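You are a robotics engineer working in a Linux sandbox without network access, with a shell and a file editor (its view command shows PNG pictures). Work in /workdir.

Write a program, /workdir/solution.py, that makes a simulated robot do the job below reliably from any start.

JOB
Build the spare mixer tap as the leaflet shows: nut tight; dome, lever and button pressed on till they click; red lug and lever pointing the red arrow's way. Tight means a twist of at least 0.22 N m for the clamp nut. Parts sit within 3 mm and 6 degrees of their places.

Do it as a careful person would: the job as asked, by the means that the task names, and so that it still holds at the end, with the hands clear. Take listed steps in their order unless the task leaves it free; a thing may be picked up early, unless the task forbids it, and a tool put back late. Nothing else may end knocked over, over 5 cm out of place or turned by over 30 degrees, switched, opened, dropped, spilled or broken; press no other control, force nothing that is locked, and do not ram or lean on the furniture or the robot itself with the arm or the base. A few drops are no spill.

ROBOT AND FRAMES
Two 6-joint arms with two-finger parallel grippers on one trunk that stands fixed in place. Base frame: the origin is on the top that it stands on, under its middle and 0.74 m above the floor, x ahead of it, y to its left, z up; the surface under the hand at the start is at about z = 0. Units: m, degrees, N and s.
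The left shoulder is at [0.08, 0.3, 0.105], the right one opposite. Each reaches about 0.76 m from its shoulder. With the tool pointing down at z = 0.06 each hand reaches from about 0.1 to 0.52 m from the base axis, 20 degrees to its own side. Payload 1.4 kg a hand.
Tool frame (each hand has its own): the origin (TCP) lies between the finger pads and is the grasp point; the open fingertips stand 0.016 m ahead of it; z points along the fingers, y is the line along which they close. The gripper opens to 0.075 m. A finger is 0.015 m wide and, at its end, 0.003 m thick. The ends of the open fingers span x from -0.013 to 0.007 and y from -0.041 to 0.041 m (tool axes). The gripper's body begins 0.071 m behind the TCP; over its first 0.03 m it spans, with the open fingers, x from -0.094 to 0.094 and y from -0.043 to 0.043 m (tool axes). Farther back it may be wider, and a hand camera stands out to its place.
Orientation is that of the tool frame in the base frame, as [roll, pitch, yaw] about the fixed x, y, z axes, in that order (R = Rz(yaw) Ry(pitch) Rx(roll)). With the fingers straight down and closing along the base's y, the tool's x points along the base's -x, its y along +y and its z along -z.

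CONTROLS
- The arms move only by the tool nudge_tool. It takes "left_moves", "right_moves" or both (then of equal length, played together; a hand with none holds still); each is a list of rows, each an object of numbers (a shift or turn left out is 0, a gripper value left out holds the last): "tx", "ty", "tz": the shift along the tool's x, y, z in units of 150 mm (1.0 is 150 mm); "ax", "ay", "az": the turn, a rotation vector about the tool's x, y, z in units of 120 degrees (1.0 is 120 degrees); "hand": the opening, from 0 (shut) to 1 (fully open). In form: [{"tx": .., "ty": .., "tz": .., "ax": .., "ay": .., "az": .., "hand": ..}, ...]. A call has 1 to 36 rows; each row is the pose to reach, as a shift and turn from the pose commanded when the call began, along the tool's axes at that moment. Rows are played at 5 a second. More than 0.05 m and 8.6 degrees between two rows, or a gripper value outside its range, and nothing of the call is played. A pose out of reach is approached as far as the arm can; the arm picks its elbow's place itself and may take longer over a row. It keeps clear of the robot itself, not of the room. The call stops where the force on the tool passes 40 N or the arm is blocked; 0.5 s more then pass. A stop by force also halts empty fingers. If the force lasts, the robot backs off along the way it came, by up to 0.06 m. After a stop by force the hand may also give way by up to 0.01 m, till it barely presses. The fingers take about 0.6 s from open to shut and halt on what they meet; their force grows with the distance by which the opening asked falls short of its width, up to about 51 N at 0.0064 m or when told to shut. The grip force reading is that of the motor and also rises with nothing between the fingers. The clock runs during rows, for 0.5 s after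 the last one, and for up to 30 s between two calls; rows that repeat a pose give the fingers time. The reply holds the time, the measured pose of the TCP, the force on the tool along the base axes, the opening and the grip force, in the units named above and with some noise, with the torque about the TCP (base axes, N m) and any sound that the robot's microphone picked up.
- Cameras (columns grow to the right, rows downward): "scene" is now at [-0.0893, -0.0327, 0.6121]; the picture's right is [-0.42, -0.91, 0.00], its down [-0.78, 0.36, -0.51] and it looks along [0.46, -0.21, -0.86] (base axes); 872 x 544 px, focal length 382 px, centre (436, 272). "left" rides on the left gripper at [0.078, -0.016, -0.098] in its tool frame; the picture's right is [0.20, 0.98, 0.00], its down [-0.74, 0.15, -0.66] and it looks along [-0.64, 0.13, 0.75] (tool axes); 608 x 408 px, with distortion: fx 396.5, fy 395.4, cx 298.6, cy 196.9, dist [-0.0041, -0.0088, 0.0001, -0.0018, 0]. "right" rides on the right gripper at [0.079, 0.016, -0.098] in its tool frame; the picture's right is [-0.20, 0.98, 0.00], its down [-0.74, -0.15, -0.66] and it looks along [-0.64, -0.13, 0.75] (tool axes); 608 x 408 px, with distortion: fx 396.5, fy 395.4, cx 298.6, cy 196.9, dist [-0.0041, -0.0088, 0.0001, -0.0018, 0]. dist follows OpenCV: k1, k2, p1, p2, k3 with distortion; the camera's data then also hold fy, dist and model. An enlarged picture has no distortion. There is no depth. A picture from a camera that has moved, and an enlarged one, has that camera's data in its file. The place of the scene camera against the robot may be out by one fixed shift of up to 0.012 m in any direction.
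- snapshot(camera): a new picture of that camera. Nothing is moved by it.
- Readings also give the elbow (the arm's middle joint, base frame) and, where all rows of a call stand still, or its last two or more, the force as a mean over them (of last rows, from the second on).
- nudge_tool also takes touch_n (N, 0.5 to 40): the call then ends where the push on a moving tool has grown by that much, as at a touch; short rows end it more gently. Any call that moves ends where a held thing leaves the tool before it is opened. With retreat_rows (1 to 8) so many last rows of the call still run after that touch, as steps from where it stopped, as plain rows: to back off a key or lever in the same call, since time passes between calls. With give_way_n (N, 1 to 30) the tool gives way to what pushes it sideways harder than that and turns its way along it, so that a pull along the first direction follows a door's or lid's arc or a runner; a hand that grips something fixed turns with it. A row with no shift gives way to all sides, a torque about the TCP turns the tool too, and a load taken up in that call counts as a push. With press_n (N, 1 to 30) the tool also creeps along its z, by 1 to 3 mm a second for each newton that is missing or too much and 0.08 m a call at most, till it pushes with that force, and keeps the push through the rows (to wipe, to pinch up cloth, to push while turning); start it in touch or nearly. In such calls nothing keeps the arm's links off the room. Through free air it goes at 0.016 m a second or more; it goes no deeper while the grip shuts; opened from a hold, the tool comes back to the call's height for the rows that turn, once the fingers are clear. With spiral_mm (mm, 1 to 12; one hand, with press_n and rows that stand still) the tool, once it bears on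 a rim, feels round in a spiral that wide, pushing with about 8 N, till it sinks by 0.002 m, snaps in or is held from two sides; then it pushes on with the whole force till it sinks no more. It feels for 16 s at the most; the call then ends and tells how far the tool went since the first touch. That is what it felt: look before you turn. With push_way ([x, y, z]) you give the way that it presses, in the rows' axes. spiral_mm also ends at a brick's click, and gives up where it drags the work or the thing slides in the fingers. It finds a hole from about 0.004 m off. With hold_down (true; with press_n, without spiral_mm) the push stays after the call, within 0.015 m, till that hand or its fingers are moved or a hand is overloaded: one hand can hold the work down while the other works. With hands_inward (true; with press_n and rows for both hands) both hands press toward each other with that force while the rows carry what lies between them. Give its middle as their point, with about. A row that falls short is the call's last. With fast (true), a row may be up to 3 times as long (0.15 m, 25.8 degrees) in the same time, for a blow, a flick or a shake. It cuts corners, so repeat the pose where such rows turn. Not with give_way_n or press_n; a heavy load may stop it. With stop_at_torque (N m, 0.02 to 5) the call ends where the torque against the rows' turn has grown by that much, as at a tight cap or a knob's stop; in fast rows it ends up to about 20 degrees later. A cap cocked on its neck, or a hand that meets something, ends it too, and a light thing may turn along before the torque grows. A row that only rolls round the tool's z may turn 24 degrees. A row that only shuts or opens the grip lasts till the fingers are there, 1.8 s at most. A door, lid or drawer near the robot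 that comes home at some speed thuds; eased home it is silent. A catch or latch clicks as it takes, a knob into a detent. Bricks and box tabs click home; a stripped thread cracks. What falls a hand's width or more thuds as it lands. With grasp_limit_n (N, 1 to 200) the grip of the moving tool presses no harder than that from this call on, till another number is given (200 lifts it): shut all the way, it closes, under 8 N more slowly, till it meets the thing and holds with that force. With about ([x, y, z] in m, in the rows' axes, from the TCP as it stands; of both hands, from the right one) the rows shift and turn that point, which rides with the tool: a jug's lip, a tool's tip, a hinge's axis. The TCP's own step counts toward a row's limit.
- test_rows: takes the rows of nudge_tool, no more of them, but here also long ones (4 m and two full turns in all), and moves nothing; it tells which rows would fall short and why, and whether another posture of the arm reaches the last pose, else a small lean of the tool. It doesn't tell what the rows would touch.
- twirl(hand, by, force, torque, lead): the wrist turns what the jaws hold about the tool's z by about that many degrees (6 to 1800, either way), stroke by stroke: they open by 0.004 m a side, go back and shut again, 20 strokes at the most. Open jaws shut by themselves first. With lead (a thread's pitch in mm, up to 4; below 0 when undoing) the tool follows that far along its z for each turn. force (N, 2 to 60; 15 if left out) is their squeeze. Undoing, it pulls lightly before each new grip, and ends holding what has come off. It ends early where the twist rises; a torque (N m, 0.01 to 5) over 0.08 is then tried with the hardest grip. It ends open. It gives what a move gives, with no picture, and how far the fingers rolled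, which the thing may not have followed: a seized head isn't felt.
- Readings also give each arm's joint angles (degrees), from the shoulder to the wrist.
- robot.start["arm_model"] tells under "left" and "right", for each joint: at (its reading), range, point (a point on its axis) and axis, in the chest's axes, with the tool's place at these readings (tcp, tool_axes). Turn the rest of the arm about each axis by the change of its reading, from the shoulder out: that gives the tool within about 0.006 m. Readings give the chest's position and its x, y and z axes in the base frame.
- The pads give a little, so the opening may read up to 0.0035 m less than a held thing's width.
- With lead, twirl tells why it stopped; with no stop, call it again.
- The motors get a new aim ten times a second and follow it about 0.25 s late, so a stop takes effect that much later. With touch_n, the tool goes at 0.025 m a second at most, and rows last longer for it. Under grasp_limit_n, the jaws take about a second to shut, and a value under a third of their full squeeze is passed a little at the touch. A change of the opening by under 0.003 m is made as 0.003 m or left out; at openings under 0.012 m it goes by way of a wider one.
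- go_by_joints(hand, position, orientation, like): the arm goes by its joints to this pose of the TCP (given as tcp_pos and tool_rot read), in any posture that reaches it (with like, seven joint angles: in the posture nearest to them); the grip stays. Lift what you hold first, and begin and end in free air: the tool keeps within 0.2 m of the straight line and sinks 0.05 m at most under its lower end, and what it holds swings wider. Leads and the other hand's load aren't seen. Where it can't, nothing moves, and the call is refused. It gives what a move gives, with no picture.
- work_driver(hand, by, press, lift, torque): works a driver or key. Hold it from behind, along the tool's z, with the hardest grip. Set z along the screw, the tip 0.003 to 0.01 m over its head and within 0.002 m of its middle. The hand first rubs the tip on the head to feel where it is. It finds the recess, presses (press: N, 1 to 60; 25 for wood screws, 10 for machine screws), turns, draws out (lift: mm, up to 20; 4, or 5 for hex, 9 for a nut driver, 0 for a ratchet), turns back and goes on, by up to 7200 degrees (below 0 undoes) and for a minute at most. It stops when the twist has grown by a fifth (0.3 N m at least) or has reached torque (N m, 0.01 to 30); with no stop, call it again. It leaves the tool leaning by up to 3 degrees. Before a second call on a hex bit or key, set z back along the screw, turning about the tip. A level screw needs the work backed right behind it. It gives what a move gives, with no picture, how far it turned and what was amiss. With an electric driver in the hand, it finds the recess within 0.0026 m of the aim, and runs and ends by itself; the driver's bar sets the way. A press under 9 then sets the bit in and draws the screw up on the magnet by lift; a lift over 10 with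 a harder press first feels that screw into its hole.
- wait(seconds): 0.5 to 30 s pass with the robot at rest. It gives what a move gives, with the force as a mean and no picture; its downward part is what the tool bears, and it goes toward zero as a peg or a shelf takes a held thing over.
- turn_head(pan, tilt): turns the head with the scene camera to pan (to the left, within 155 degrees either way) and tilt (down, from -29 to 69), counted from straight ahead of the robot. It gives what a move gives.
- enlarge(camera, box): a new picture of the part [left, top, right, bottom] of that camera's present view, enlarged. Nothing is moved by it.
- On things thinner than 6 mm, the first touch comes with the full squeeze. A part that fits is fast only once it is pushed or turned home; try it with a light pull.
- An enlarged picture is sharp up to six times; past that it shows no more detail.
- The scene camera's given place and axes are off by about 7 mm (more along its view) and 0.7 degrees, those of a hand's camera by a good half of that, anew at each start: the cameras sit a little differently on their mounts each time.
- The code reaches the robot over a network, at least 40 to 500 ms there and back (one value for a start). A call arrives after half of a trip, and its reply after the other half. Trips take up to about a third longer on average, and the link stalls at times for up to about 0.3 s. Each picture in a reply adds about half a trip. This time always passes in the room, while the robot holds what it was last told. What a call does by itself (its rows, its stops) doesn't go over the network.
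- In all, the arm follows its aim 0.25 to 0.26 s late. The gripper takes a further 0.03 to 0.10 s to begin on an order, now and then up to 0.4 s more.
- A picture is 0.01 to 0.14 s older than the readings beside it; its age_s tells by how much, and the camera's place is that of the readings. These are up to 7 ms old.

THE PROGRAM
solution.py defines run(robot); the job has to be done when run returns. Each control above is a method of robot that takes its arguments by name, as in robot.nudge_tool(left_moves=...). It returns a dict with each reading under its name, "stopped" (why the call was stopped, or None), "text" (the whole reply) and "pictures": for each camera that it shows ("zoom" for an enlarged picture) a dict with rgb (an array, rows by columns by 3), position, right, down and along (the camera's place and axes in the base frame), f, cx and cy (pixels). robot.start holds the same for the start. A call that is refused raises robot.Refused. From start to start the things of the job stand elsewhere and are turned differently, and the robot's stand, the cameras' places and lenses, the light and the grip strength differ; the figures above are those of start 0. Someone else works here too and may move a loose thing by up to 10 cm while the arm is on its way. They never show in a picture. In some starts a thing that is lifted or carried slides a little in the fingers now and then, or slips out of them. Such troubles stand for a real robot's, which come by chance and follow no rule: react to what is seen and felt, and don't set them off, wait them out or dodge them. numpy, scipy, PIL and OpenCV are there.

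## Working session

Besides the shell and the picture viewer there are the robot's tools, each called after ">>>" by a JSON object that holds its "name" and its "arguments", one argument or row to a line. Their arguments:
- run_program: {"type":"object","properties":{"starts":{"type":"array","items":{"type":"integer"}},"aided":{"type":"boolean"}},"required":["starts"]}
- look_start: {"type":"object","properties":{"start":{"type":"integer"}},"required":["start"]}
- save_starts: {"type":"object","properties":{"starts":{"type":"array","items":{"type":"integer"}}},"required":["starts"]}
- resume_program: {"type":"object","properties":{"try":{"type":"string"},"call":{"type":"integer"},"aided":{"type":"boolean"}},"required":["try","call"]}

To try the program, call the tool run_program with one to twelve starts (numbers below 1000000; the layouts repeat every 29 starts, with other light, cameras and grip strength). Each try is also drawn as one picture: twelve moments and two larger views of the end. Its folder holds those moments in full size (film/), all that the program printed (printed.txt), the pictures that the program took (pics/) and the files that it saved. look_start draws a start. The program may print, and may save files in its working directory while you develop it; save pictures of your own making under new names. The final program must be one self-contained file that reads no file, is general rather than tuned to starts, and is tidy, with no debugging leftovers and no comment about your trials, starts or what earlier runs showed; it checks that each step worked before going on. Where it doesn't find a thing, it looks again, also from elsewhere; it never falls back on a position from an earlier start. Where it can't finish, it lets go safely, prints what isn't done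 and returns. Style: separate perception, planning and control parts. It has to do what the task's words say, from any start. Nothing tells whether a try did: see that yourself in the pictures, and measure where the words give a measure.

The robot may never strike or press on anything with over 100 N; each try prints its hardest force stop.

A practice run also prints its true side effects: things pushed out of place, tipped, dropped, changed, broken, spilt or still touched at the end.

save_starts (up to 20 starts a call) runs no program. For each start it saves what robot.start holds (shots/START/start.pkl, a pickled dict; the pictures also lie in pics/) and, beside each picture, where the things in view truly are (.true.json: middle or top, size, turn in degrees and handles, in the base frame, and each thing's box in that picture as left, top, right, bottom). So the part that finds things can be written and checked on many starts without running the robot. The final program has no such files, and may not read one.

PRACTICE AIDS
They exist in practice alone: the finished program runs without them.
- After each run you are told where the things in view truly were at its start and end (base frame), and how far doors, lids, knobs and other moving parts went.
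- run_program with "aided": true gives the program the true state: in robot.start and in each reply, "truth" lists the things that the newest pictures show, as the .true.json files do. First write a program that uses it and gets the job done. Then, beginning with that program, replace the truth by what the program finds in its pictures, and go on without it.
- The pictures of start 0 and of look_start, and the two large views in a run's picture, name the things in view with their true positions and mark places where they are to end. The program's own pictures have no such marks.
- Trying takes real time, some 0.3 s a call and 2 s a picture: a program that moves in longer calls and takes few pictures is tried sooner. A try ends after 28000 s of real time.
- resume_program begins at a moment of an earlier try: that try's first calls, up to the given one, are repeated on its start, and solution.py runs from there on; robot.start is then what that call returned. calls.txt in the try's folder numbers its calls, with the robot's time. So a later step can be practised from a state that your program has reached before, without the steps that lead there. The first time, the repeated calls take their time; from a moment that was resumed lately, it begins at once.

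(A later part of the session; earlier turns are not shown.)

```bash
cd /workdir; sed -n 420,777p src/f_planning.py
```

```text
    the point of balance, or with the fingertips alone, the spout may droop in the fingers."""
    stations = ((97, 81, 40, 26, 0, 0), (78, 64.7, 40, 24.7, 0, 0.5), (60, 49.4, 40, 23.6, 0, 1.5),
                (117, 95.5, 33, 27, 0, 1.2), (134, 103.8, 24, 30, 0, 2.5),
                (88, 73.2, 40, 25.4, 7, 2), (69, 57, 40, 24.2, 7, 2.7))
    rows = [(shift(x * MM, 0, z * MM) @ turn_y(-slope * DEG) @ turn_x(roll * DEG) @ tool_axes(flip, lean * DEG)
             @ shift(2 * MM, 0, -short * MM), width, cost + (lean / 50) ** 2)
            for x, z, slope, width, short, cost in stations
            for flip in (0, math.pi) for roll in range(-90, 91, 15) for lean in range(-45, 46, 15)]
    return [row + (k, True) for k, row in enumerate(rows)]


def pickups(frame, width, past, headings=HEADINGS):
    """Grasps for a part that lies upset: they close across a frame's z at these headings, come from all round and
    reach that far past its origin."""
    return [(frame @ tool_axes(heading, lean * DEG) @ pose(past * MM * UP - FINGERTIP), width, 0.0, 0, False)
            for heading in headings for lean in range(0, 360, 15)]


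class Step:
    """One picture of the leaflet. Heights (millimetres) are those of the part's origin: where it meets the
    tap, where it has been led onto each narrow place, and where it comes to rest. A part that clicks on has
    a crown: the height of its top, the gap between the fingertips that press on it and the force that it may take.
    A snug one has to be lined up from two sides."""

    def __init__(self, shape, grasps, squeeze, yaws, heights, rest=np.eye(4), crown=None, snug=False, upset=None):
        self.shape, self.grasps, self.squeeze, self.snug = shape, Grasps(shape, grasps), squeeze, snug
        self.pickups = Grasps(shape, upset) if upset else self.grasps
        self.yaws, self.rest, self.crown = np.array(yaws), rest, crown
        self.entry, *self.stages, self.home = np.array(heights) * MM
        self.keyed = len(yaws) < 3

    def targets(self, board):
        return np.array([board @ shift(z=self.home) @ turn_z(yaw) for yaw in self.yaws])


def leaflet_steps():
    ring, any_ring = round_grasps(48, (0, 2.5), 10.5), pickups(shift(z=4 * MM), 48, 4)
    any_cartridge = sum((pickups(turn_z(aside * DEG) @ shift(1.7 * MM, 0, 15 * MM), 31, 6, ACROSS)
                         for aside in range(-20, 21, 10)), pickups(shift(z=12 * MM), 28, 6))
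    handle = HANDLE @ shift(x=30 * MM) @ turn_y(90 * DEG)
    any_lever = (pickups(shift(z=9 * MM), 36, 6) + pickups(handle, 13.3, 3, (0, math.pi))
                 + pickups(handle, 4.6, 5, ACROSS))
    return [Step(GASKET, plate_grasps(56, ((-1.5, 0), (0, 1))), 20, (0, math.pi), (POST_TOP, 119, 100, 55, DECK)),
            Step(PLATE, plate_grasps(55, ((0, 0),)), 50, (0, math.pi), (POST_TOP, 119, 100, 56, 45)),
            Step(RING, ring, 16, HEADINGS, (POST_TOP, 119, 100, 62, 56), upset=any_ring),
            Step(SPOUT, spout_grasps(), 60, HEADINGS, (POST_TOP, 119, 109, 99, 88, 77, 69, 64),
                 rest=shift(z=12.3 * MM) @ turn_y(30 * DEG), snug=True),
            Step(RING, ring, 16, HEADINGS, (POST_TOP, 119, 105.2), upset=any_ring),
            Step(CARTRIDGE, cartridge_grasps(), 30, (0,), (POST_TOP, 119, 109, 105), snug=True,
                 upset=any_cartridge),
            Step(NUT, round_grasps(43, (3, 11), 14), 35, HEADINGS, (156.5, 131, 121), upset=pickups(shift(z=7 * MM), 43, 6)),
            Step(DOME, round_grasps(50, (2, 10), 13), 60, HEADINGS, (156.5, 138, 126, 114.5), crown=(25.7, 26, 24),
                 upset=pickups(shift(z=8 * MM), 50, 7)),
            Step(LEVER, round_grasps(36, (2, 12), 13, symmetric=False), 60, (0,), (156.5, 149, 141), crown=(22, 16, 24),
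                 snug=True, upset=any_lever),
            Step(BUTTON, round_grasps(17, (0, 2.5), 9), 60, HEADINGS, (168.5, 164), crown=(10.5, 0, 18), snug=True,
                 upset=pickups(shift(z=2.5 * MM), 17, 3))]


def taking_costs(space, T, lift, grasps, chosen):
    """Cost of taking (or setting down) a thing at pose T with each chosen grasp."""
    at, width = T @ grasps.T[chosen], grasps.width[chosen]
    return space.posture_cost([(at, opened(width)), (at @ shift(z=-BACK_OFF / 2), opened(width)),
                               (at @ shift(z=-BACK_OFF), opened(width)), (raised(at, lift), width)])


def lag_of(q, asked):
    """How far the tool stands from where it is asked to be; at more than MOST_LAG the robot takes it for blocked."""
    return np.linalg.norm(forward(asked)[0][..., :3, 3] - forward(q)[0][..., :3, 3], axis=-1)


def pressing_costs(space, T, force):
    """Cost of pressing down at these tool poses, for which the soft arm has to be asked far beyond them."""
    q = space.arm.joints(T)
    asked = q + strain(q, np.r_[-force * UP, 0, 0, 0])
    return np.nan_to_num(np.clip((lag_of(q, asked) - MOST_LAG) / 0.01 + 1, 0, 5)) + 3 * (joint_margin(asked) < 0)


def fitting_costs(space, step, board, grips, widths, least=3.5 * DEG):
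    """Cost of fitting a part held by each grip (tool in the part's frame), for each of the step's yaws."""
    targets, rise = step.targets(board), step.entry + HOVER - step.home
    gap = np.minimum(space.load_gap(targets, step.shape, space.loose),
                     space.load_gap(raised(targets, rise), step.shape, space.loose))
    at, width = targets[None] @ grips[:, None], widths[:, None]
    low = raised(at, dip(at, step.home + 0.001))
    cost = space.posture_cost([(low, opened(width)), (raised(at, rise), width), (raised(at, rise / 2), width),
                               (low @ shift(z=-BACK_OFF), opened(width))], least)
    cost += np.where(gap > 0.004, 2 * np.clip(1 - gap / 0.04, 0, 1) ** 2, np.inf)
    if step.crown:
        cost += pressing_costs(space, at, step.crown[2])
    if step.shape is SPOUT:
        alive = np.isfinite(cost)
        gap = space.sight_gap(space.arm.joints(raised(at[alive], rise)), apply(board, (0, 0, step.entry + 0.03)))
        cost[alive] += np.where(gap > 0.015, 2 * np.clip(1 - gap / 0.05, 0, 1), np.inf)
        cost += 0.4 * np.abs(wrap(step.yaws))
    return cost


def family_costs(space, step, board):
    """Cost of fitting the part with a grasp of each family."""
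    grasps = step.grasps
    costs, first = np.full(len(grasps.first), np.inf), grasps.first[grasps.fits[grasps.first]]
    costs[grasps.family[first]] = fitting_costs(space, step, board, grasps.T[first], grasps.width[first]).min(1)
    return costs


def free_spots(room, thing, rest, yaws):
    """Poses on the mat at which the thing could be set down, and how cramped each is."""
    spots = np.array([shift(x, y) @ turn_z(yaw) @ rest for x in np.arange(0.12, 0.55, 0.035)
                      for y in np.arange(-0.65, 0.65, 0.035) for yaw in yaws])
    skins = carried(spots, thing.shape.skin)
    gap = distance(room.solids([thing]) + room.arm_feet(), skins).min(1)
    on_mat = (skins[:, :, :2] @ room.mat[:, :2].T + room.mat[:, 2] < -0.03).all((1, 2))
    keep = (gap > 0.012) & on_mat
    return spots[keep], 2 * (1 - gap[keep] / FAR) ** 2


class Carry:
    """Which arm takes a part with which of some grasps; if it can't go home like that, the spot at which it is
    set down, or else that it is handed over."""

    def __init__(self, cost, side, grasps, index, spot=None, handed=False):
        self.cost, self.side, self.spot, self.handed = cost, side, spot, handed
        self.grip, self.width = grasps.T[index], grasps.width[index]


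def fined(fines, side, grasps):
    """What each grasp costs an arm, with the fines (side, grip, amount) for like ones that did not work."""
    return grasps.cost + sum(amount * (np.einsum("nij,ij->n", grasps.T[:, :3, :3], grip[:3, :3]) > 2.85)
                             for arm, grip, amount in fines if arm == side)


def plan_carry(room, thing, step, fines):
    """The cheapest way home for a part: at once, by way of the mat, or from hand to hand."""
    grasps, spaces, takes, fits, plans = step.grasps, {}, {}, {}, []
    for side in room.arms:
        spaces[side] = space = room.space(side, [thing])
        takes[side] = fined(fines, side, grasps) + taking_costs(space, thing.T, room.lift(thing), grasps, slice(None))
        fits[side] = family_costs(space, step, room.board.T)
        total = takes[side] + fits[side][grasps.family]
        plans.append(Carry(total.min(), side, grasps, total.argmin()))
    if min(plan.cost for plan in plans) > 5.5 + min(fit.min() for fit in fits.values()):
        plans += plan_relays(room, thing, step, spaces, takes, fits)
    if min(plan.cost for plan in plans) > (16 if tilt_of(thing.T) < 35 * DEG else 8):
        plans += [plan for side in room.arms for plan in plan_hand_overs(room, thing, step, side, fines)]
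    return min(plans, key=lambda plan: plan.cost)


def plan_relays(room, thing, step, spaces, takes, fits):
    """Carries to spots on the mat from which the part can be taken anew and fitted."""
    grasps = step.grasps
    spots, cramped = free_spots(room, thing, step.rest, HEADINGS[::3] if step.keyed or step.shape is SPOUT else [0])
    depth = np.minimum(0, (hand_ball_centres(step.rest @ grasps.T, opened(grasps.width))[..., 2] - HAND_BALLS[:, 3]).min(1))
    legs = []
    for setting_down in (True, False):
        options = {}
        for side, space in spaces.items():
            if setting_down:
                by_family = np.full(len(grasps.first), np.inf)
                np.minimum.at(by_family, grasps.family, takes[side])
            else:
                by_family = fits[side] + grasps.cost[grasps.first]
            cost = np.where(depth < -0.0012, np.inf, by_family[grasps.family])
            usable = np.flatnonzero(cost < cost.min() + 3) if np.isfinite(cost.min()) else []
            if len(usable):
                chosen = usable[::math.ceil(len(usable) / 47)]
                at = spots[:, None] @ grasps.T[chosen]
                reach = space.posture_cost([(at, None), (raised(at, 0.03), None)])
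                options[side] = chosen, cost[chosen], (reach + cost[chosen]).min(1)
        if not options:
            return []
        legs.append(options)
    hopes = cramped + sum(np.min([hope for _, _, hope in options.values()], axis=0) for options in legs)
    hopes += np.linalg.norm(spots[:, :2, 3] - thing.T[:2, 3], axis=1)
    plans = []
    for k in np.argsort(hopes)[:min(150, np.isfinite(hopes).sum())]:
        if plans and min(plan.cost for plan in plans) < hopes[k] + 3.0:
            break
        best = []
        for options in legs:
            costs = [(cost + taking_costs(spaces[side], spots[k], 0.025, grasps, chosen), side, chosen)
                     for side, (chosen, cost, _) in options.items()]
            best.append(min((c.min(), side, chosen[c.argmin()]) for c, side, chosen in costs))
        (down, side, grasp), (up, _, _) = best
        kin = np.flatnonzero(grasps.family == grasps.family[grasp])
        taken = kin[takes[side][kin].argmin()]
        plans.append(Carry(down + up + cramped[k] + 2.0, side, grasps, taken,
                           spots[k] @ grasps.T[grasp] @ inv(grasps.T[taken])))
    return plans


def hand_solids(grip, width):
    """What a hand at this pose takes up while its fingers open from that width."""
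    heights, shut, wide = np.arange(-62, 16, 3.0), width / 2 / MM, opened(width) / 2 / MM
    z, backs, _, _, outers = np.array(FINGER_SECTIONS).T
    blades = [block(back, FINGER_FRONT, *sorted((side * shut, side * (wide + outer))), low, low + 3.4) for side in (-1, 1)
              for low, back, outer in zip(heights, np.interp(heights, z, backs), np.interp(heights, z, outers))]
    return placed(blades + [(pose(ball[:3]), np.full(3, ball[3]), ball[3]) for ball in HAND_BALLS[BALL_FINGER == 0]], grip)


class Meeting:
    """Finds where in the air, and with which grasp, an arm can best take a part that the other one holds out."""

    def __init__(self, room, thing, step, side, fines):
        self.shape, self.grasps = step.shape, step.grasps
        self.taker, self.giver = (Space(room.arms[arm], room.solids([thing]), []) for arm in (side, other_side(side)))
        self.costs = fined(fines, side, step.grasps) + np.minimum(
            family_costs(room.space(side, [thing]), step, room.board.T), 5)[step.grasps.family]
        places = np.random.default_rng(0).uniform((0.2, -0.15, 0.12), (0.45, 0.15, 0.36), (3000, 3))
        self.poses = np.array([pose(place, R) @ pose(-step.shape.balance) for place, R in
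                               zip(places, Rotation.random(len(places), 0).as_matrix())])
        self.heights = 6 * places[:, 2]

    def clear_grasps(self, grip, width):
        """Some of the best grasps that keep clear of a hand with this grip, and their costs."""
        T, widths, solids = self.grasps.T, self.grasps.width, hand_solids(grip, width)
        gaps = np.min([distance(solids, hand_ball_centres(T @ shift(z=-back), opening), HAND_BALLS[:, 3]) for back, opening in
                       ((0, widths), (0, opened(widths)), (0.01, opened(widths)), (0.03, opened(widths)))], axis=0)
        tightness = np.clip(1 - gaps / np.where(BALL_FINGER != 0, 0.008, 0.035), 0, 1).max(1)
        costs = np.where(tightness < 0.75, self.costs + 4 * tightness ** 2, np.inf)
        usable = np.flatnonzero(costs < costs.min() + 2.5)
        usable = usable[::1 + len(usable) // 50]
        return usable, costs[usable]

    def plan(self, grip, width):
        """Cost, pose of the part and index of the taker's grasp, for a giver with this grip."""
        usable, costs = self.clear_grasps(grip, width)
        held = self.heights + self.giver.posture_cost([(self.poses @ grip, None),
                                                       (self.poses @ grip @ shift(z=-BACK_OFF), None)], 6 * DEG)
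        poses, held = self.poses[np.isfinite(held)], held[np.isfinite(held)]
        at = poses[:, None] @ self.grasps.T[usable]
        hopes = held[:, None] + costs + self.taker.posture_cost([(at, None), (at @ shift(z=-BACK_OFF), None)], 6 * DEG)
        where, how = np.unravel_index(np.argsort(hopes, axis=None)[:min(200, np.isfinite(hopes).sum())], hopes.shape)
        if not len(where):
            return np.inf, None, None
        gaps, balls = [self.giver.load_gap(poses[where], self.shape)], []
        for space, T in ((self.giver, poses[where] @ grip), (self.taker, at[where, how])):
            q = space.arm.joints(np.array([T, T @ shift(z=-BACK_OFF)]))
            gaps.append(space.gaps(q, FULL_OPENING).min((0, 2)))
            balls.append(space.arm.balls(q[0], FULL_OPENING)[:, len(HAND_BALLS):])
        apart_ = np.linalg.norm(balls[0][:, None] - balls[1][:, :, None], axis=3) - LINK_BALLS[:, 5] - LINK_BALLS[:, 5:]
        gap = np.min(gaps + [apart_.min((1, 2))], axis=0)
        total = np.where(gap > 0.015, hopes[where, how] + 3 * np.clip(1 - gap / 0.04, 0, 1), np.inf)
        return total.min(), poses[where[total.argmin()]], usable[how[total.argmin()]]


def plan_hand_overs(room, thing, step, side, fines):
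    """Carries in which this arm takes a part however it lies and holds it out to the other one."""
    grasps = step.pickups
    at = thing.T @ grasps.T
    costs = fined(fines, side, grasps) + 3 * (1 + at[:, 2, 2]) + 6 * at[:, 2, 1] ** 2 \
        + taking_costs(room.space(side, [thing]), thing.T, room.lift(thing), grasps, slice(None))
    usable = np.flatnonzero(costs < costs.min() + 2)
    if not len(usable):
        return []
    meeting = Meeting(room, thing, step, other_side(side), fines)
    return [Carry(costs[k] + meeting.plan(grasps.T[k], grasps.width[k])[0] + 3, side, grasps, k, handed=True)
            for k in {costs.argmin(), *usable[::1 + len(usable) // 9]}]


def plan_put_down(room, space, thing, step, grip, width):
    """A pose on the mat at which the thing can be set down as it is held: the way it rests, if that can be."""
    hanging = pose(rotation=(tool_axes(0, 15 * DEG) @ inv(grip))[:3, :3])
    for rest in (step.rest, raised(hanging, -apply(hanging, thing.shape.skin)[:, 2].min())):
        spots, cost = free_spots(room, thing, rest, HEADINGS[::3])
        cost += 8 * np.abs(np.linalg.norm(spots[:, :2, 3] - space.arm.base[:2, 3], axis=1) - 0.3) \
            + 3 * np.abs(spots[:, 1, 3]) + space.posture_cost([(spots @ grip, None)])
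        best = np.argsort(cost)[:400]
        at = raised(spots[best] @ grip, dip(rest @ grip, 0.002))
        cost = cost[best] + space.posture_cost([(at, opened(width)), (raised(at, 0.025), width),
                                                (at @ shift(z=-BACK_OFF), opened(width))])
        if np.isfinite(cost).any():
            return spots[best[cost.argmin()]]
    raise Trouble(f"there is no place for the {thing.shape.name}")


def leading_run(cost, q):
    """For each row of poses along an arc: how many of them, from the first on, can be passed without a jump."""
    smooth = np.nan_to_num(np.abs(np.diff(q, axis=1, prepend=q[:, :1])).max(-1), nan=9.0) < 25 * DEG
    return np.cumprod(np.isfinite(cost) & smooth, axis=1).sum(1)


def plan_stroke(space, T, grasps):
    """For the nut at pose T: the grasp at which the best clockwise stroke begins, and that stroke's angle."""
    at = T @ grasps.T
    cost = space.posture_cost([(at, opened(grasps.width)), (raised(at, -0.005), opened(grasps.width))], 4 * DEG)
    ends = cost + space.posture_cost([(at @ shift(z=-BACK_OFF), opened(grasps.width))])
    start = np.arange(len(at))
    arcs = start[:, None] - start[:, None] % len(HEADINGS) + (start[:, None] - np.arange(19)) % len(HEADINGS)
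    count = leading_run(ends[arcs], space.arm.joints(at)[arcs])
    merit = np.where(np.arange(19) < count[:, None], np.arange(19) - 2 * np.maximum.accumulate(cost[arcs], axis=1), -99)
    grasp, steps = np.unravel_index(np.argmax(merit - grasps.cost[:, None]), merit.shape)
    return int(grasp), steps * 10 * DEG


def swivel_arcs(room, spout, yaw):
    """The spout's poses along each free way round from where it points to that yaw, the shorter first."""
    now = yaw_of(inv(room.board.T) @ spout.T)
    short = wrap(yaw - now)
    solids = room.solids(fitted=False) + [solid for side in room.arms for solid in room.arm_solids(side, PARKED[side])]
    for angle in (short, short - math.copysign(2 * math.pi, short)):
        arc = np.array([room.board.T @ shift(z=spout.T[2, 3]) @ turn_z(now + a)
                        for a in np.linspace(0, angle, 2 + int(abs(angle) / (8 * DEG)))])
        gaps = distance(solids, carried(arc, SPOUT.skin)).min(1)
        if gaps.min() >= min(0.012, gaps[0] - 0.002, gaps[-1] - 0.002):
            yield arc


def plan_swivel(space, arc, grips, widths, costs):
    """The grip that takes the spout farthest along an arc: (merit, grip, number of the arc's poses passed)."""
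    at, width = arc[None] @ grips[:, None], widths[:, None]
    cost = space.posture_cost([(at, opened(width))], 3 * DEG)
    count = leading_run(cost, space.arm.joints(at))
    ends = np.full(cost.shape, np.inf)
    alive = np.arange(len(arc)) < count[:, None]
    ends[alive] = space.posture_cost([(at[alive] @ shift(z=-BACK_OFF), np.broadcast_to(opened(width), cost.shape)[alive])])
    merit = np.arange(len(arc)) + 4 * (np.arange(len(arc)) == len(arc) - 1) \
        - np.maximum.accumulate(cost, axis=1) - ends - ends[:, :1] - costs[:, None]
    merit[:, 0] = -np.inf
    grip, last = np.unravel_index(np.argmax(merit), merit.shape)
    return merit[grip, last], int(grip), int(last) + 1


def hindrance(room, spout, yaw, steps):
    """How much harder than usual these steps are while the spout points along that yaw."""
    before, total = spout.T, 0.0
    spout.T = room.board.T @ shift(z=before[2, 3]) @ turn_z(yaw)
    for step in steps:
        grasps, spaces = step.grasps, [room.space(side) for side in room.arms]
        costs = [min((family_costs(space, step, room.board.T) + grasps.cost[grasps.first]).min() for space in spaces)]
        if step.shape is NUT:
            span = max(plan_stroke(space, room.board.T @ shift(z=step.home), grasps)[1] for space in spaces)
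            costs[0] += 2 * max(0, 100 * DEG / (span + 1e-6) - 1)
        for thing in room.all(step.shape):
            costs.append(min((taking_costs(room.space(side, [thing]), thing.T, room.lift(thing), grasps, slice(None))
                              + grasps.cost).min() for side in room.arms))
        total += np.clip(np.array(costs) - 2.0, 0, 20).sum()
    spout.T = before
    return total


def best_spout_yaw(room, spout, steps):
    """Where the spout should point during these steps: the arrow's way, unless it is in the hands' way there."""
    best = hindrance(room, spout, 0.0, steps), 0.0
    for yaw in np.array([30, -30, 60, -60, 90, -90, 120, -120]) * DEG:
        trouble = 3.0 + 0.5 * abs(yaw)
        if trouble < best[0] and next(swivel_arcs(room, spout, yaw), None) is not None:
            best = min(best, (trouble + hindrance(room, spout, yaw, steps), yaw))
    return best[1]


def plan_press(space, T, step):
    """Cost and tool pose for pressing a part at pose T down with the fingertips on its top."""
    height, gap, force = step.crown
    poses = T @ np.array([pinch(heading, lean, height, height) for lean in LEANS for heading in HEADINGS])
    cost = space.posture_cost([(raised(poses, 0.003), gap * MM), (raised(poses, 0.025), gap * MM)])
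    cost += pressing_costs(space, poses, force + 8) + np.repeat((LEANS / (25 * DEG)) ** 2, len(HEADINGS))
    return cost.min(), poses[cost.argmin()]
```

```bash
cd /workdir; cat src/g_control.py
```

```text
# ======================================================================================
# CONTROL: the robot's calls, and moving one hand along joint paths
# ======================================================================================

ROW_KEYS = ("tx", "ty", "tz", "ax", "ay", "az")
ROW_UNITS = np.array([0.15] * 3 + [120 * DEG] * 3)
ROW_SHIFT, ROW_TURN, ROWS_PER_CALL = 0.04, 7.2 * DEG, 24
FRICTION_LAG = np.array([0.15, 0.24, 0.22, 0.22, 0.22, 0.22]) * DEG


class Trouble(Exception):
    """A step did not work out."""


class Stopped(Trouble):
    """The robot ended a move early."""


class Missing(Trouble):
    """A thing is not where it was."""


class Awkward(Trouble):
    """A part lies badly in the fingers."""


class Rig:
    """The robot, with its newest readings and the number of clicks heard."""

    def __init__(self, robot):
        self.robot, self.readings, self.clicks, self.hands = robot, dict(robot.start), 0, []
        self.lenses = {name: View(picture) for name, picture in robot.start["pictures"].items()}

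    def call(self, name, **arguments):
        try:
            reply = getattr(self.robot, name)(**arguments)
        except self.robot.Refused as refusal:
            raise Trouble(f"{name} was refused: {refusal}")
        self.readings.update(reply)
        heard = reply["text"].partition("heard:")[2].partition("\n")[0]
        self.clicks += "snap" in heard or "click" in heard
        return reply

    def picture(self, camera, around=None):
        """A new view, enlarged round some points in the camera's frame if they are given."""
        if around is None:
            return View(self.call("snapshot", camera=camera)["pictures"][camera])
        lens = self.lenses[camera]
        size = np.array([lens.width, lens.height], float)
        uv = np.clip(lens.pixels(around.reshape(-1, 3)), 0, size)
        half = size / 2 * np.clip((np.ptp(uv, axis=0) / size).max(), 1 / 6, 1)
        middle = np.clip((uv.min(0) + uv.max(0)) / 2, half, size - half)
        box_ = [int(round(v)) for v in (*(middle - half), *(middle + half))]
        return View(self.call("enlarge", camera=camera, box=box_)["pictures"]["zoom"])


class Head:
    """The scene camera; errors tell how it truly sits against its told pose, at each pan and tilt."""

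    def __init__(self, rig):
        self.rig, self.errors, self.angles = rig, {}, None
        self.told = rig.lenses["scene"].told

    def camera(self):
        return self.told @ self.errors.get(self.angles, next(iter(self.errors.values()), np.eye(4)))

    def turn(self, pan, tilt):
        """Turns to these degrees, and gives the whole view."""
        if self.angles != (pan, tilt):
            self.rig.call("turn_head", pan=pan, tilt=tilt)
            self.angles = pan, tilt
        return self.picture()

    def picture(self, around=None):
        """A new view, enlarged round some points in the base frame."""
        view = self.rig.picture("scene", None if around is None else apply(inv(self.camera()), around))
        self.told = view.told
        view.T = self.camera()
        return view


class Hand:
    """Moves one arm. Joints are as the robot reads them; poses are true ones, by the arm's model.
    load is the thing in the fingers, held its pose in the tool's frame and width the opening when it was taken."""

    def __init__(self, rig, side):
        self.rig, self.side = rig, side
        self.arm = ArmModel(side, inv(self.read_pose()) @ rig.lenses[side].told)
        self.load = self.held = self.width = None
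        self.resume()
        rig.hands.append(self)

    def resume(self):
        """Takes the measured pose as the commanded one, as the robot does after a stop."""
        self.aim, self.goal, self.trim, self.push = self.read_pose(), self.q(), np.zeros(6), np.zeros(6)
        self.doubt = 2 * self.scatter()

    def scatter(self):
        """Covariance of the pose at which friction lets the tool come to rest."""
        J = jacobian(self.goal, np.zeros(3)) * FRICTION_LAG[:, None]
        return J.T @ J + np.diag([0.4 * MM] * 3 + [0.001] * 3) ** 2

    def check_aim(self):
        """The commanded pose is known only as a sum of rows; each miss in free air corrects it a little."""
        base, scatter = ARM_BASES[self.side], self.scatter()
        gain = self.doubt @ np.linalg.inv(self.doubt + scatter)
        miss = untwist(forward(self.q())[0] @ inv(forward(self.goal)[0]))
        self.aim = base @ twist(gain @ miss) @ inv(base) @ self.aim
        self.doubt += 0.04 * scatter - gain @ self.doubt

    def reading(self, name):
        return np.array(self.rig.readings[f"{self.side}_{name}"], float)

    def read_pose(self):
        return pose(self.reading("tcp_pos"),
                    Rotation.from_euler("xyz", self.reading("tool_rot"), degrees=True).as_matrix())

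    def q(self):
        return inverse(inv(ARM_BASES[self.side]) @ self.read_pose(), stretch=True)

    def tool(self):
        return self.arm.tool(self.q())

    def camera(self):
        return self.tool() @ self.arm.mount

    def part(self):
        return self.tool() @ self.held

    def landing(self, T, level):
        """The pose T of the held part, or as much above it as the fingertips would reach below a level."""
        return raised(T, dip(T @ inv(self.held), level))

    def opening(self):
        return float(self.reading("opening"))

    def picture(self, around=None):
        """A new view from the hand's camera, enlarged round some points in the base frame."""
        view = self.rig.picture(self.side, None if around is None else apply(inv(self.camera()), around))
        view.T, view.fingers = self.camera(), [(fingers_at(self.opening()), inv(self.arm.mount))]
        return view

    def nudge(self, poses, opening=None, **options):
        """One call through commanded poses."""
        rows = [dict(zip(ROW_KEYS, map(float, untwist(inv(self.aim) @ T) / ROW_UNITS))) for T in poses]
        if opening is not None:
            for row in rows:
                row["hand"] = float(np.clip(opening / FULL_OPENING, 0, 1))
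        reply = self.rig.call("nudge_tool", **{f"{self.side}_moves": rows}, **options)
        self.aim, why = poses[-1], reply["stopped"] or ("out of reach" in reply["text"] and "out of reach")
        if why:
            for hand in self.rig.hands:
                hand.resume()
        if self.load is not None and self.opening() < self.width - min(0.004, self.width / 2):
            thing, self.load = self.load, None
            thing.T, thing.lost = self.part(), True
            raise Missing(f"the {thing.shape.name} slipped out of the fingers")
        if why:
            raise Stopped(f"the {self.side} arm was stopped: {why}")

    def command(self, q, push):
        """Joints to ask for so that the soft arm stands at q, bears its load and exerts the push
        (force and torque at the tool's origin, along the base's axes)."""
        if self.load is not None:
            lift = self.load.shape.weight * UP
            lever = self.arm.tool(q)[:3, :3] @ apply(self.held, self.load.shape.balance)
            push = push + np.r_[lift, np.cross(lever, lift)]
        return q + self.trim + strain(q + self.arm.zeros, push)

    def follow(self, path, push=0.0, pace=1.0, hold=0, opening=None, rows=None, **options):
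        """Glides through a dense path of joints while the push changes evenly to the one given."""
        if np.isnan(path).any():
            raise Trouble("a pose is out of reach")
        pushes = np.linspace(self.push, push + np.zeros(6), len(path) + 1)[1:]
        commands = []
        for q, step, wrench in zip(path, np.diff(path, axis=0, prepend=self.goal[None]), pushes):
            self.trim += (FRICTION_LAG * np.sign(step) - self.trim) * (1 - np.exp(-np.abs(step) / (0.5 * DEG)))
            commands.append(self.command(q, wrench))
        commands = np.clip(commands, np.minimum(JOINT_LOW, path), np.maximum(JOINT_HIGH, path))
        T = np.concatenate([[inv(ARM_BASES[self.side]) @ self.aim], forward(commands)[0]])
        commands = np.vstack([inverse(T[0], stretch=True), commands])
        turn = Rotation.from_matrix(T[1:, :3, :3] @ T[:-1, :3, :3].transpose(0, 2, 1)).magnitude()
        effort = np.maximum(np.linalg.norm(np.diff(T[:, :3, 3], axis=0), axis=1) / ROW_SHIFT, turn / ROW_TURN) / pace
        effort = np.r_[0, np.cumsum(effort + 1e-9)]
        count = math.ceil(effort[-1] + 1.6) if effort[-1] > 0.4 else 1
        speeds = np.minimum(1, np.minimum(0.5 * (np.arange(count) + 1), 0.3 * (count - np.arange(count))))
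        speeds = speeds if rows is None else np.ones(rows)
        marks = np.r_[np.cumsum(speeds) / speeds.sum(), np.ones(hold)] * effort[-1]
        poses = ARM_BASES[self.side] @ forward(np.array([np.interp(marks, effort, c) for c in commands.T]).T)[0]
        self.goal, self.push = path[-1], pushes[-1]
        for chunk in np.array_split(poses, math.ceil(len(poses) / ROWS_PER_CALL)):
            self.nudge(chunk, opening, **options)

    def overstretched(self):
        return (self.reading("joint angles")[3] - 90) * DEG < STRAIGHT_ELBOW

    def unlock_elbow(self):
        """An elbow that is bent the wrong way comes back through the stretch as the straight arm swings down."""
        bend, swing = np.array([0, -0.5, 1, -0.5, 0, 0]), np.array([0, -1, 0, 0, 0, 0])
        straight = self.q() + (STRAIGHT_ELBOW - self.q()[2]) * bend
        self.follow(joined(straight + np.array([0 * swing, 18 * swing, 3 * swing, 3 * swing + 20 * bend]) * DEG), pace=0.8)

    def through(self, corners, pace=1.0, opening=None):
        """Moves the joints in straight lines from corner to corner, in free air; gently out of a stretch, where
        the elbow might bend the wrong way."""
        path = joined(corners)
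        bent = np.argmax(path[:, 2] > -50 * DEG)
        if bent and path[0, 2] < -58 * DEG and not self.overstretched():
            self.follow(path[:bent + 1], pace=0.4, opening=opening)
            path = path[bent:]
        if self.overstretched():
            self.unlock_elbow()
            raise Stopped(f"the {self.side} elbow was bent the wrong way")
        self.follow(path, pace=pace, hold=1, opening=opening)
        self.check_aim()

    def line(self, *targets, **options):
        """Moves the tool along straight lines through true poses."""
        stops = [self.arm.tool(self.goal), *targets]
        poses = [moved(A, share * offset(A, B)) for A, B in zip(stops, targets) for share in np.linspace(0, 1, 12)]
        self.follow(self.arm.joints(np.array(poses)), **options)

    def miss(self, point=np.zeros(3)):
        """How far a point of the tool, and the tool's axes, are from where they should be."""
        return offset(self.tool() @ pose(point), self.arm.tool(self.goal) @ pose(point))

    def settle(self, within, upright, point=FINGERTIP, tries=3):
        """Closes in on the goal in free air till a point of the tool is within a distance of it, level and upright."""
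        for _ in range(tries):
            miss = self.miss(point)
            if max(norm(miss[:2]), 0.04 * norm(miss[3:])) < within and abs(miss[2]) < upright:
                break
            miss[2] *= abs(miss[2]) > upright / 2
            wanted = moved(self.tool() @ pose(point), miss) @ pose(-point)
            self.trim = np.clip(self.trim + np.nan_to_num(self.arm.joints(wanted) - self.q()), -1.5 * DEG, 1.5 * DEG)
            self.follow(self.goal[None], self.push, hold=1)

    def pressing(self, force, point, torque=(0, 0, 0)):
        """The push with which the hand exerts a force at a point, and a torque."""
        return np.r_[force, np.cross(point - self.arm.tool(self.goal)[:3, 3], force) + torque]

    def fingers(self, opening, squeeze=None):
        """Opens or shuts the grip where it is."""
        options = {} if squeeze is None else {"grasp_limit_n": squeeze}
        self.nudge([self.aim], opening, **options)
        return self.opening()
```

```bash
cd /workdir; cat dev/r.sh; cat dev/hooks.py | head -120; ls runs/038_start122 | head -40
```

```text
r () 
{ 
    awk -v a=$2 -v b=$3 '{ if (match($0,/\[[0-9]+ /)) n=substr($0,RSTART+1,RLENGTH-2)+0 } n>=a && n<=b' runs/$1/out.txt | grep -v "travel\|\] tap " | cut -c1-${4:-175}
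}


# ---------------- development hooks ----------------
import pickle, base64, zlib, traceback, time
np.set_printoptions(precision=2, suppress=True, linewidth=200)
LOG = []; CALLS = [0]; NOTES = []
OUT = open('out.txt', 'w'); _print = print
def print(*a, **k):
    _print(*a, file=OUT); OUT.flush()
    t = ' '.join(map(str, a))
    if t.startswith(('Trying again', 'While', 'Stopped', 'The tap is')): NOTES.append('%d %s' % (CALLS[0], t.replace('Trying again, as the ', '').replace('Trying again, as ', '')))
SHAPES = {s.name: s for s in (BOARD, GASKET, PLATE, SPOUT, RING, CARTRIDGE, NUT, DOME, LEVER, BUTTON, STAND, LEAFLET, REST)}
U6 = np.r_[[1e3] * 3, [1 / DEG] * 3]
_call = Rig.call
def _logged(self, name, **a):
    r = _call(self, name, **a); CALLS[0] += 1
    e = {k: v for k, v in r.items() if k != 'pictures'}
    LOG.append(dict(n=CALLS[0], name=name, args=a, r=e))
    for c, p in r.get('pictures', {}).items():
        q = dict(p); q['rgb'] = cv2.imencode('.png', p['rgb'])[1]; LOG[-1]['pic'] = q
    x = [l for l in r['text'].split('\n') if l and not l.startswith(('left_', 'right_', 'chest', 'head', 'time', 'right joints', 'left joints', 'truth'))]
    if r['stopped'] or (x and name not in ('snapshot', 'enlarge')): print('  [%d %.1f] %s %s' % (CALLS[0], r['time_s'], r['stopped'], ' | '.join(x)[:300]))
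    if self.readings['time_s'] > LIMIT: raise RuntimeError('dev time limit')
    return r
LIMIT = 1400
Rig.call = _logged
_pic = Hand.picture
def _picture(self, around=None):
    v = _pic(self, around); v.n = CALLS[0]
    LOG[-1].update(C=v.T, side=self.side, mount=self.arm.mount, q=self.q(), opening=self.opening(), world=world_of(WORKER[0]))
    return v
Hand.picture = _picture
WORKER = [None]
def world_of(w):
    return dict(things=[(t.shape.name, t.T, t.fitted) for t in w.room.things],
                loads={s: (w.room.things.index(h.load), h.held) for s, h in w.hands.items() if h.load in w.room.things})
def draw_fit(tag, *fits):
    view = fits[0].scene(fits[0].x)[0][0]; im = view.rgb.copy()
    for f in fits:
        for t, hits in zip(getattr(f, 'traces', []), getattr(f, 'hits', [])):
            for p, h in zip(t.uv, hits):
                cv2.circle(im, (int(p[0] * 8), int(p[1] * 8)), 9, (0, 255, 255) if h else (255, 0, 255), -1, cv2.LINE_AA, 3)
    cv2.putText(im, '%d %s %s' % (CALLS[0], tag, ' '.join('%.2f' % f.support for f in fits)), (4, 18), 0, .6, (255, 255, 0), 2)
    cv2.imwrite('fit_%03d_%s.jpg' % (CALLS[0], tag), im[:, :, ::-1])
def wrap_fn(name, after):
    f = globals()[name]
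    def g(*a, **k):
        r = f(*a, **k); after(r, *a, **k); return r
    globals()[name] = g
def wrap_method(cls, name, after=None, before=None):
    f = getattr(cls, name)
    def g(*a, **k):
        if before: before(*a, **k)
        r = f(*a, **k)
        if after: after(r, *a, **k)
        return r
    setattr(cls, name, g)
def now(): return '[%d %.0fs]' % (CALLS[0], WORKER[0].rig.readings['time_s'])
wrap_fn('sight_board', lambda r, *a: (print(now(), 'board', '%.2f' % r[1].support, r[1].count, r[1].x * U6), draw_fit('board', r[1])))
wrap_fn('best_front', lambda r, v, p, *a: (print(now(), 'front', p.shape.name, '%.2f' % r[1].support, r[1].count, r[0][:3, 3] * 1e3, '%.0f %.0f' % (yaw_of(r[0]) / DEG, tilt_of(r[0]) / DEG), r[1].x * U6), draw_fit('front', r[1])))
wrap_fn('identify',lambda r,v,p,*a:(print(now(),'IDENT',p.shape.name,'%.2f'%r[1].support,r[1].count,r[0][:3,3]*1e3,'t%.0f'%(tilt_of(r[0])/DEG)),draw_fit('ident',r[1])) if a[-1] else None)
wrap_fn('find_mount', lambda r, told, views: print(now(), 'mount %.2f' % r[1].support, offset(told, r[0]) * U6))
def save_state(w, tag):
    sv = JOB[0].surveyor
    st = dict(calls=CALLS[0], world=world_of(w), lost=[t.lost for t in w.room.things], room={k: v for k, v in w.room.__dict__.items() if k not in ('things', 'board', 'arms')},
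              walls=w.room.walls, mat=w.room.mat, head={k: v for k, v in w.head.__dict__.items() if k != 'rig'}, done=JOB[0].done,
              surveyor=dict(mat_points=sv.mat_points, cells=sv.cells,odds=sv.odds),
              lenses={k: dict(v.__dict__, rgb=None, _slopes=None) for k, v in w.rig.lenses.items()},
              hands={s: ({k: v for k, v in h.__dict__.items() if k not in ('rig', 'arm', 'load')}, h.arm.__dict__) for s, h in w.hands.items()})
    pickle.dump(st, open('state_%03d_%s.pkl' % (CALLS[0], tag.replace(' ', '_')), 'wb'))
def load_state(w, blob):
    st = pickle.loads(zlib.decompress(base64.b64decode(blob))); CALLS[0] = st['calls']
    w.room.things = [Thing(SHAPES[n], T, f) for n, T, f in st['world']['things']]
    for t, l in zip(w.room.things, st['lost']): t.lost = l
    w.room.__dict__.update(st['room']); w.room.board = w.room.all(BOARD, True)[0]
    JOB[0].surveyor.__dict__.update(st['surveyor']); JOB[0].done = st['done']
    for k, d in st['lenses'].items():
        w.rig.lenses[k] = object.__new__(View); w.rig.lenses[k].__dict__.update(d)
    w.head.__dict__.update(st['head'])
    for s, (h, a) in st['hands'].items():
        w.hands[s].__dict__.update(h); w.hands[s].arm.__dict__.update(a)
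    for s, (i, h) in st['world']['loads'].items(): w.hands[s].load, w.hands[s].held = w.room.things[i], h
TRUE_SHAPES = {'mixer tap body': BOARD, 'deck gasket': GASKET, 'deck plate': PLATE, 'swivel spout': SPOUT, 'bearing ring': RING, 'tap cartridge': CARTRIDGE, 'clamp nut': NUT, 'dome cover': DOME, 'steel lever': LEVER, 'lever button': BUTTON, 'spout stand': STAND, 'leaflet': LEAFLET, 'plate rest': REST}
def truths(r):
    t = r.get('truth', []); return t['things'] if isinstance(t, dict) else t
def thing_of(t):
    sh = TRUE_SHAPES[t['name']]; yaw = t['yaw'] * DEG
    R = turn_z(yaw if sh in (STAND, REST) else yaw + 90 * DEG if sh is LEAFLET else yaw - 90 * DEG)
    mid = sh.middle
    if sh is SPOUT:
        mid = np.array([.0855, 0, .063]); R = R @ (turn_y(t['tilt'] * DEG) if t['tilt'] < 60 else turn_x(90 * DEG))
    T = pose(t['centre']) @ R @ pose(-mid)
    if sh is not SPOUT and t['tilt'] < 3: T[2, 3] = t['foot_top_z'][0]
    return Thing(sh, T)
def show_truth(w, name=None):
    r = w.rig.call('snapshot', camera='scene')
    for t in truths(r):
        if t['name'] in TRUE_SHAPES and (name is None or TRUE_SHAPES[t['name']].name == name): print('   truth', t['name'], t['centre'], t['yaw'], t['tilt'], t['foot_top_z'], {k: v for k, v in t.items() if k not in ('name', 'centre', 'yaw', 'tilt', 'foot_top_z', 'box', 'size')})
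def state(h, tag=''):
    print('  ', now(), tag, 'miss', offset(h.arm.tool(h.goal), h.tool()) * U6, 'F', h.reading('force'), 'M', h.reading('moment'), 'op %.1f' % (h.opening() * 1e3), h.reading('gripper_force'))
JOB=[None]
def dev_main(robot, body):
    if STATE:
        dummy = dict(rgb=np.zeros((4, 4, 3), np.uint8), f=1, cx=1, cy=1, right=(1, 0, 0), down=(0, 1, 0), along=(0, 0, 1), position=(0, 0, 0))
        robot.start['pictures'] = {k: dummy for k in ('left', 'right', 'scene')}
    job = JOB[0] = Job(robot); w = WORKER[0] = job.worker
    if STATE:
        load_state(w, STATE)
    try: body(job)
    except Exception: traceback.print_exc(file=OUT); NOTES.append('EXC ' + traceback.format_exc()[-120:])
    pickle.dump(LOG, open('log.pkl', 'wb'))
    OUT.close()
    _print('done', job.done, ' | '.join(NOTES)[:700])

_watch = Head.picture
def _watched(self, around=None):
    v = _watch(self, around); v.n = CALLS[0]; w = WORKER[0]
    LOG[-1].update(C=v.T, side='scene', world=world_of(w), tools={s: (h.tool(), h.opening()) for s, h in w.hands.items()}, qs={s: h.q() for s, h in w.hands.items()})
    return v
Head.picture = _watched
calls.txt
film
film.png
fit_005_front.jpg
fit_007_board.jpg
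fit_009_front.jpg
fit_010_front.jpg
fit_011_front.jpg
fit_012_front.jpg
fit_013_front.jpg
fit_014_front.jpg
fit_015_front.jpg
fit_016_front.jpg
fit_017_front.jpg
fit_018_front.jpg
fit_019_front.jpg
fit_020_front.jpg
fit_021_front.jpg
fit_028_board.jpg
fit_030_board.jpg
fit_032_board.jpg
fit_034_board.jpg
fit_036_board.jpg
fit_040_front.jpg
fit_047_board.jpg
fit_049_board.jpg
fit_051_board.jpg
fit_053_board.jpg
fit_055_board.jpg
fit_058_front.jpg
fit_061_front.jpg
fit_069_held.jpg
fit_072_held.jpg
fit_076_held.jpg
fit_088_ontap.jpg
fit_091_front.jpg
fit_097_held.jpg
fit_101_held.jpg
fit_105_held.jpg
fit_118_ontap.jpg
```

```bash
cd /workdir; grep -n "Trying again\|While \|Stopped" runs/038_start*/printed.txt | cut -c1-220
```

```text
runs/038_start113/printed.txt:1:done 10 136 feel deck True | 182 left arm was stopped: out of reach. | 185 While clearing up, the right arm was stopped: out of reach. | 187 While clearing up, the right arm was stopped: o
runs/038_start116/printed.txt:1:done 10 232 right arm was stopped: out of reach. | 235 While clearing up, the right arm was stopped: stopped in row 1 (right hand): the arm was blocked (arm near the robot's body); the com
```

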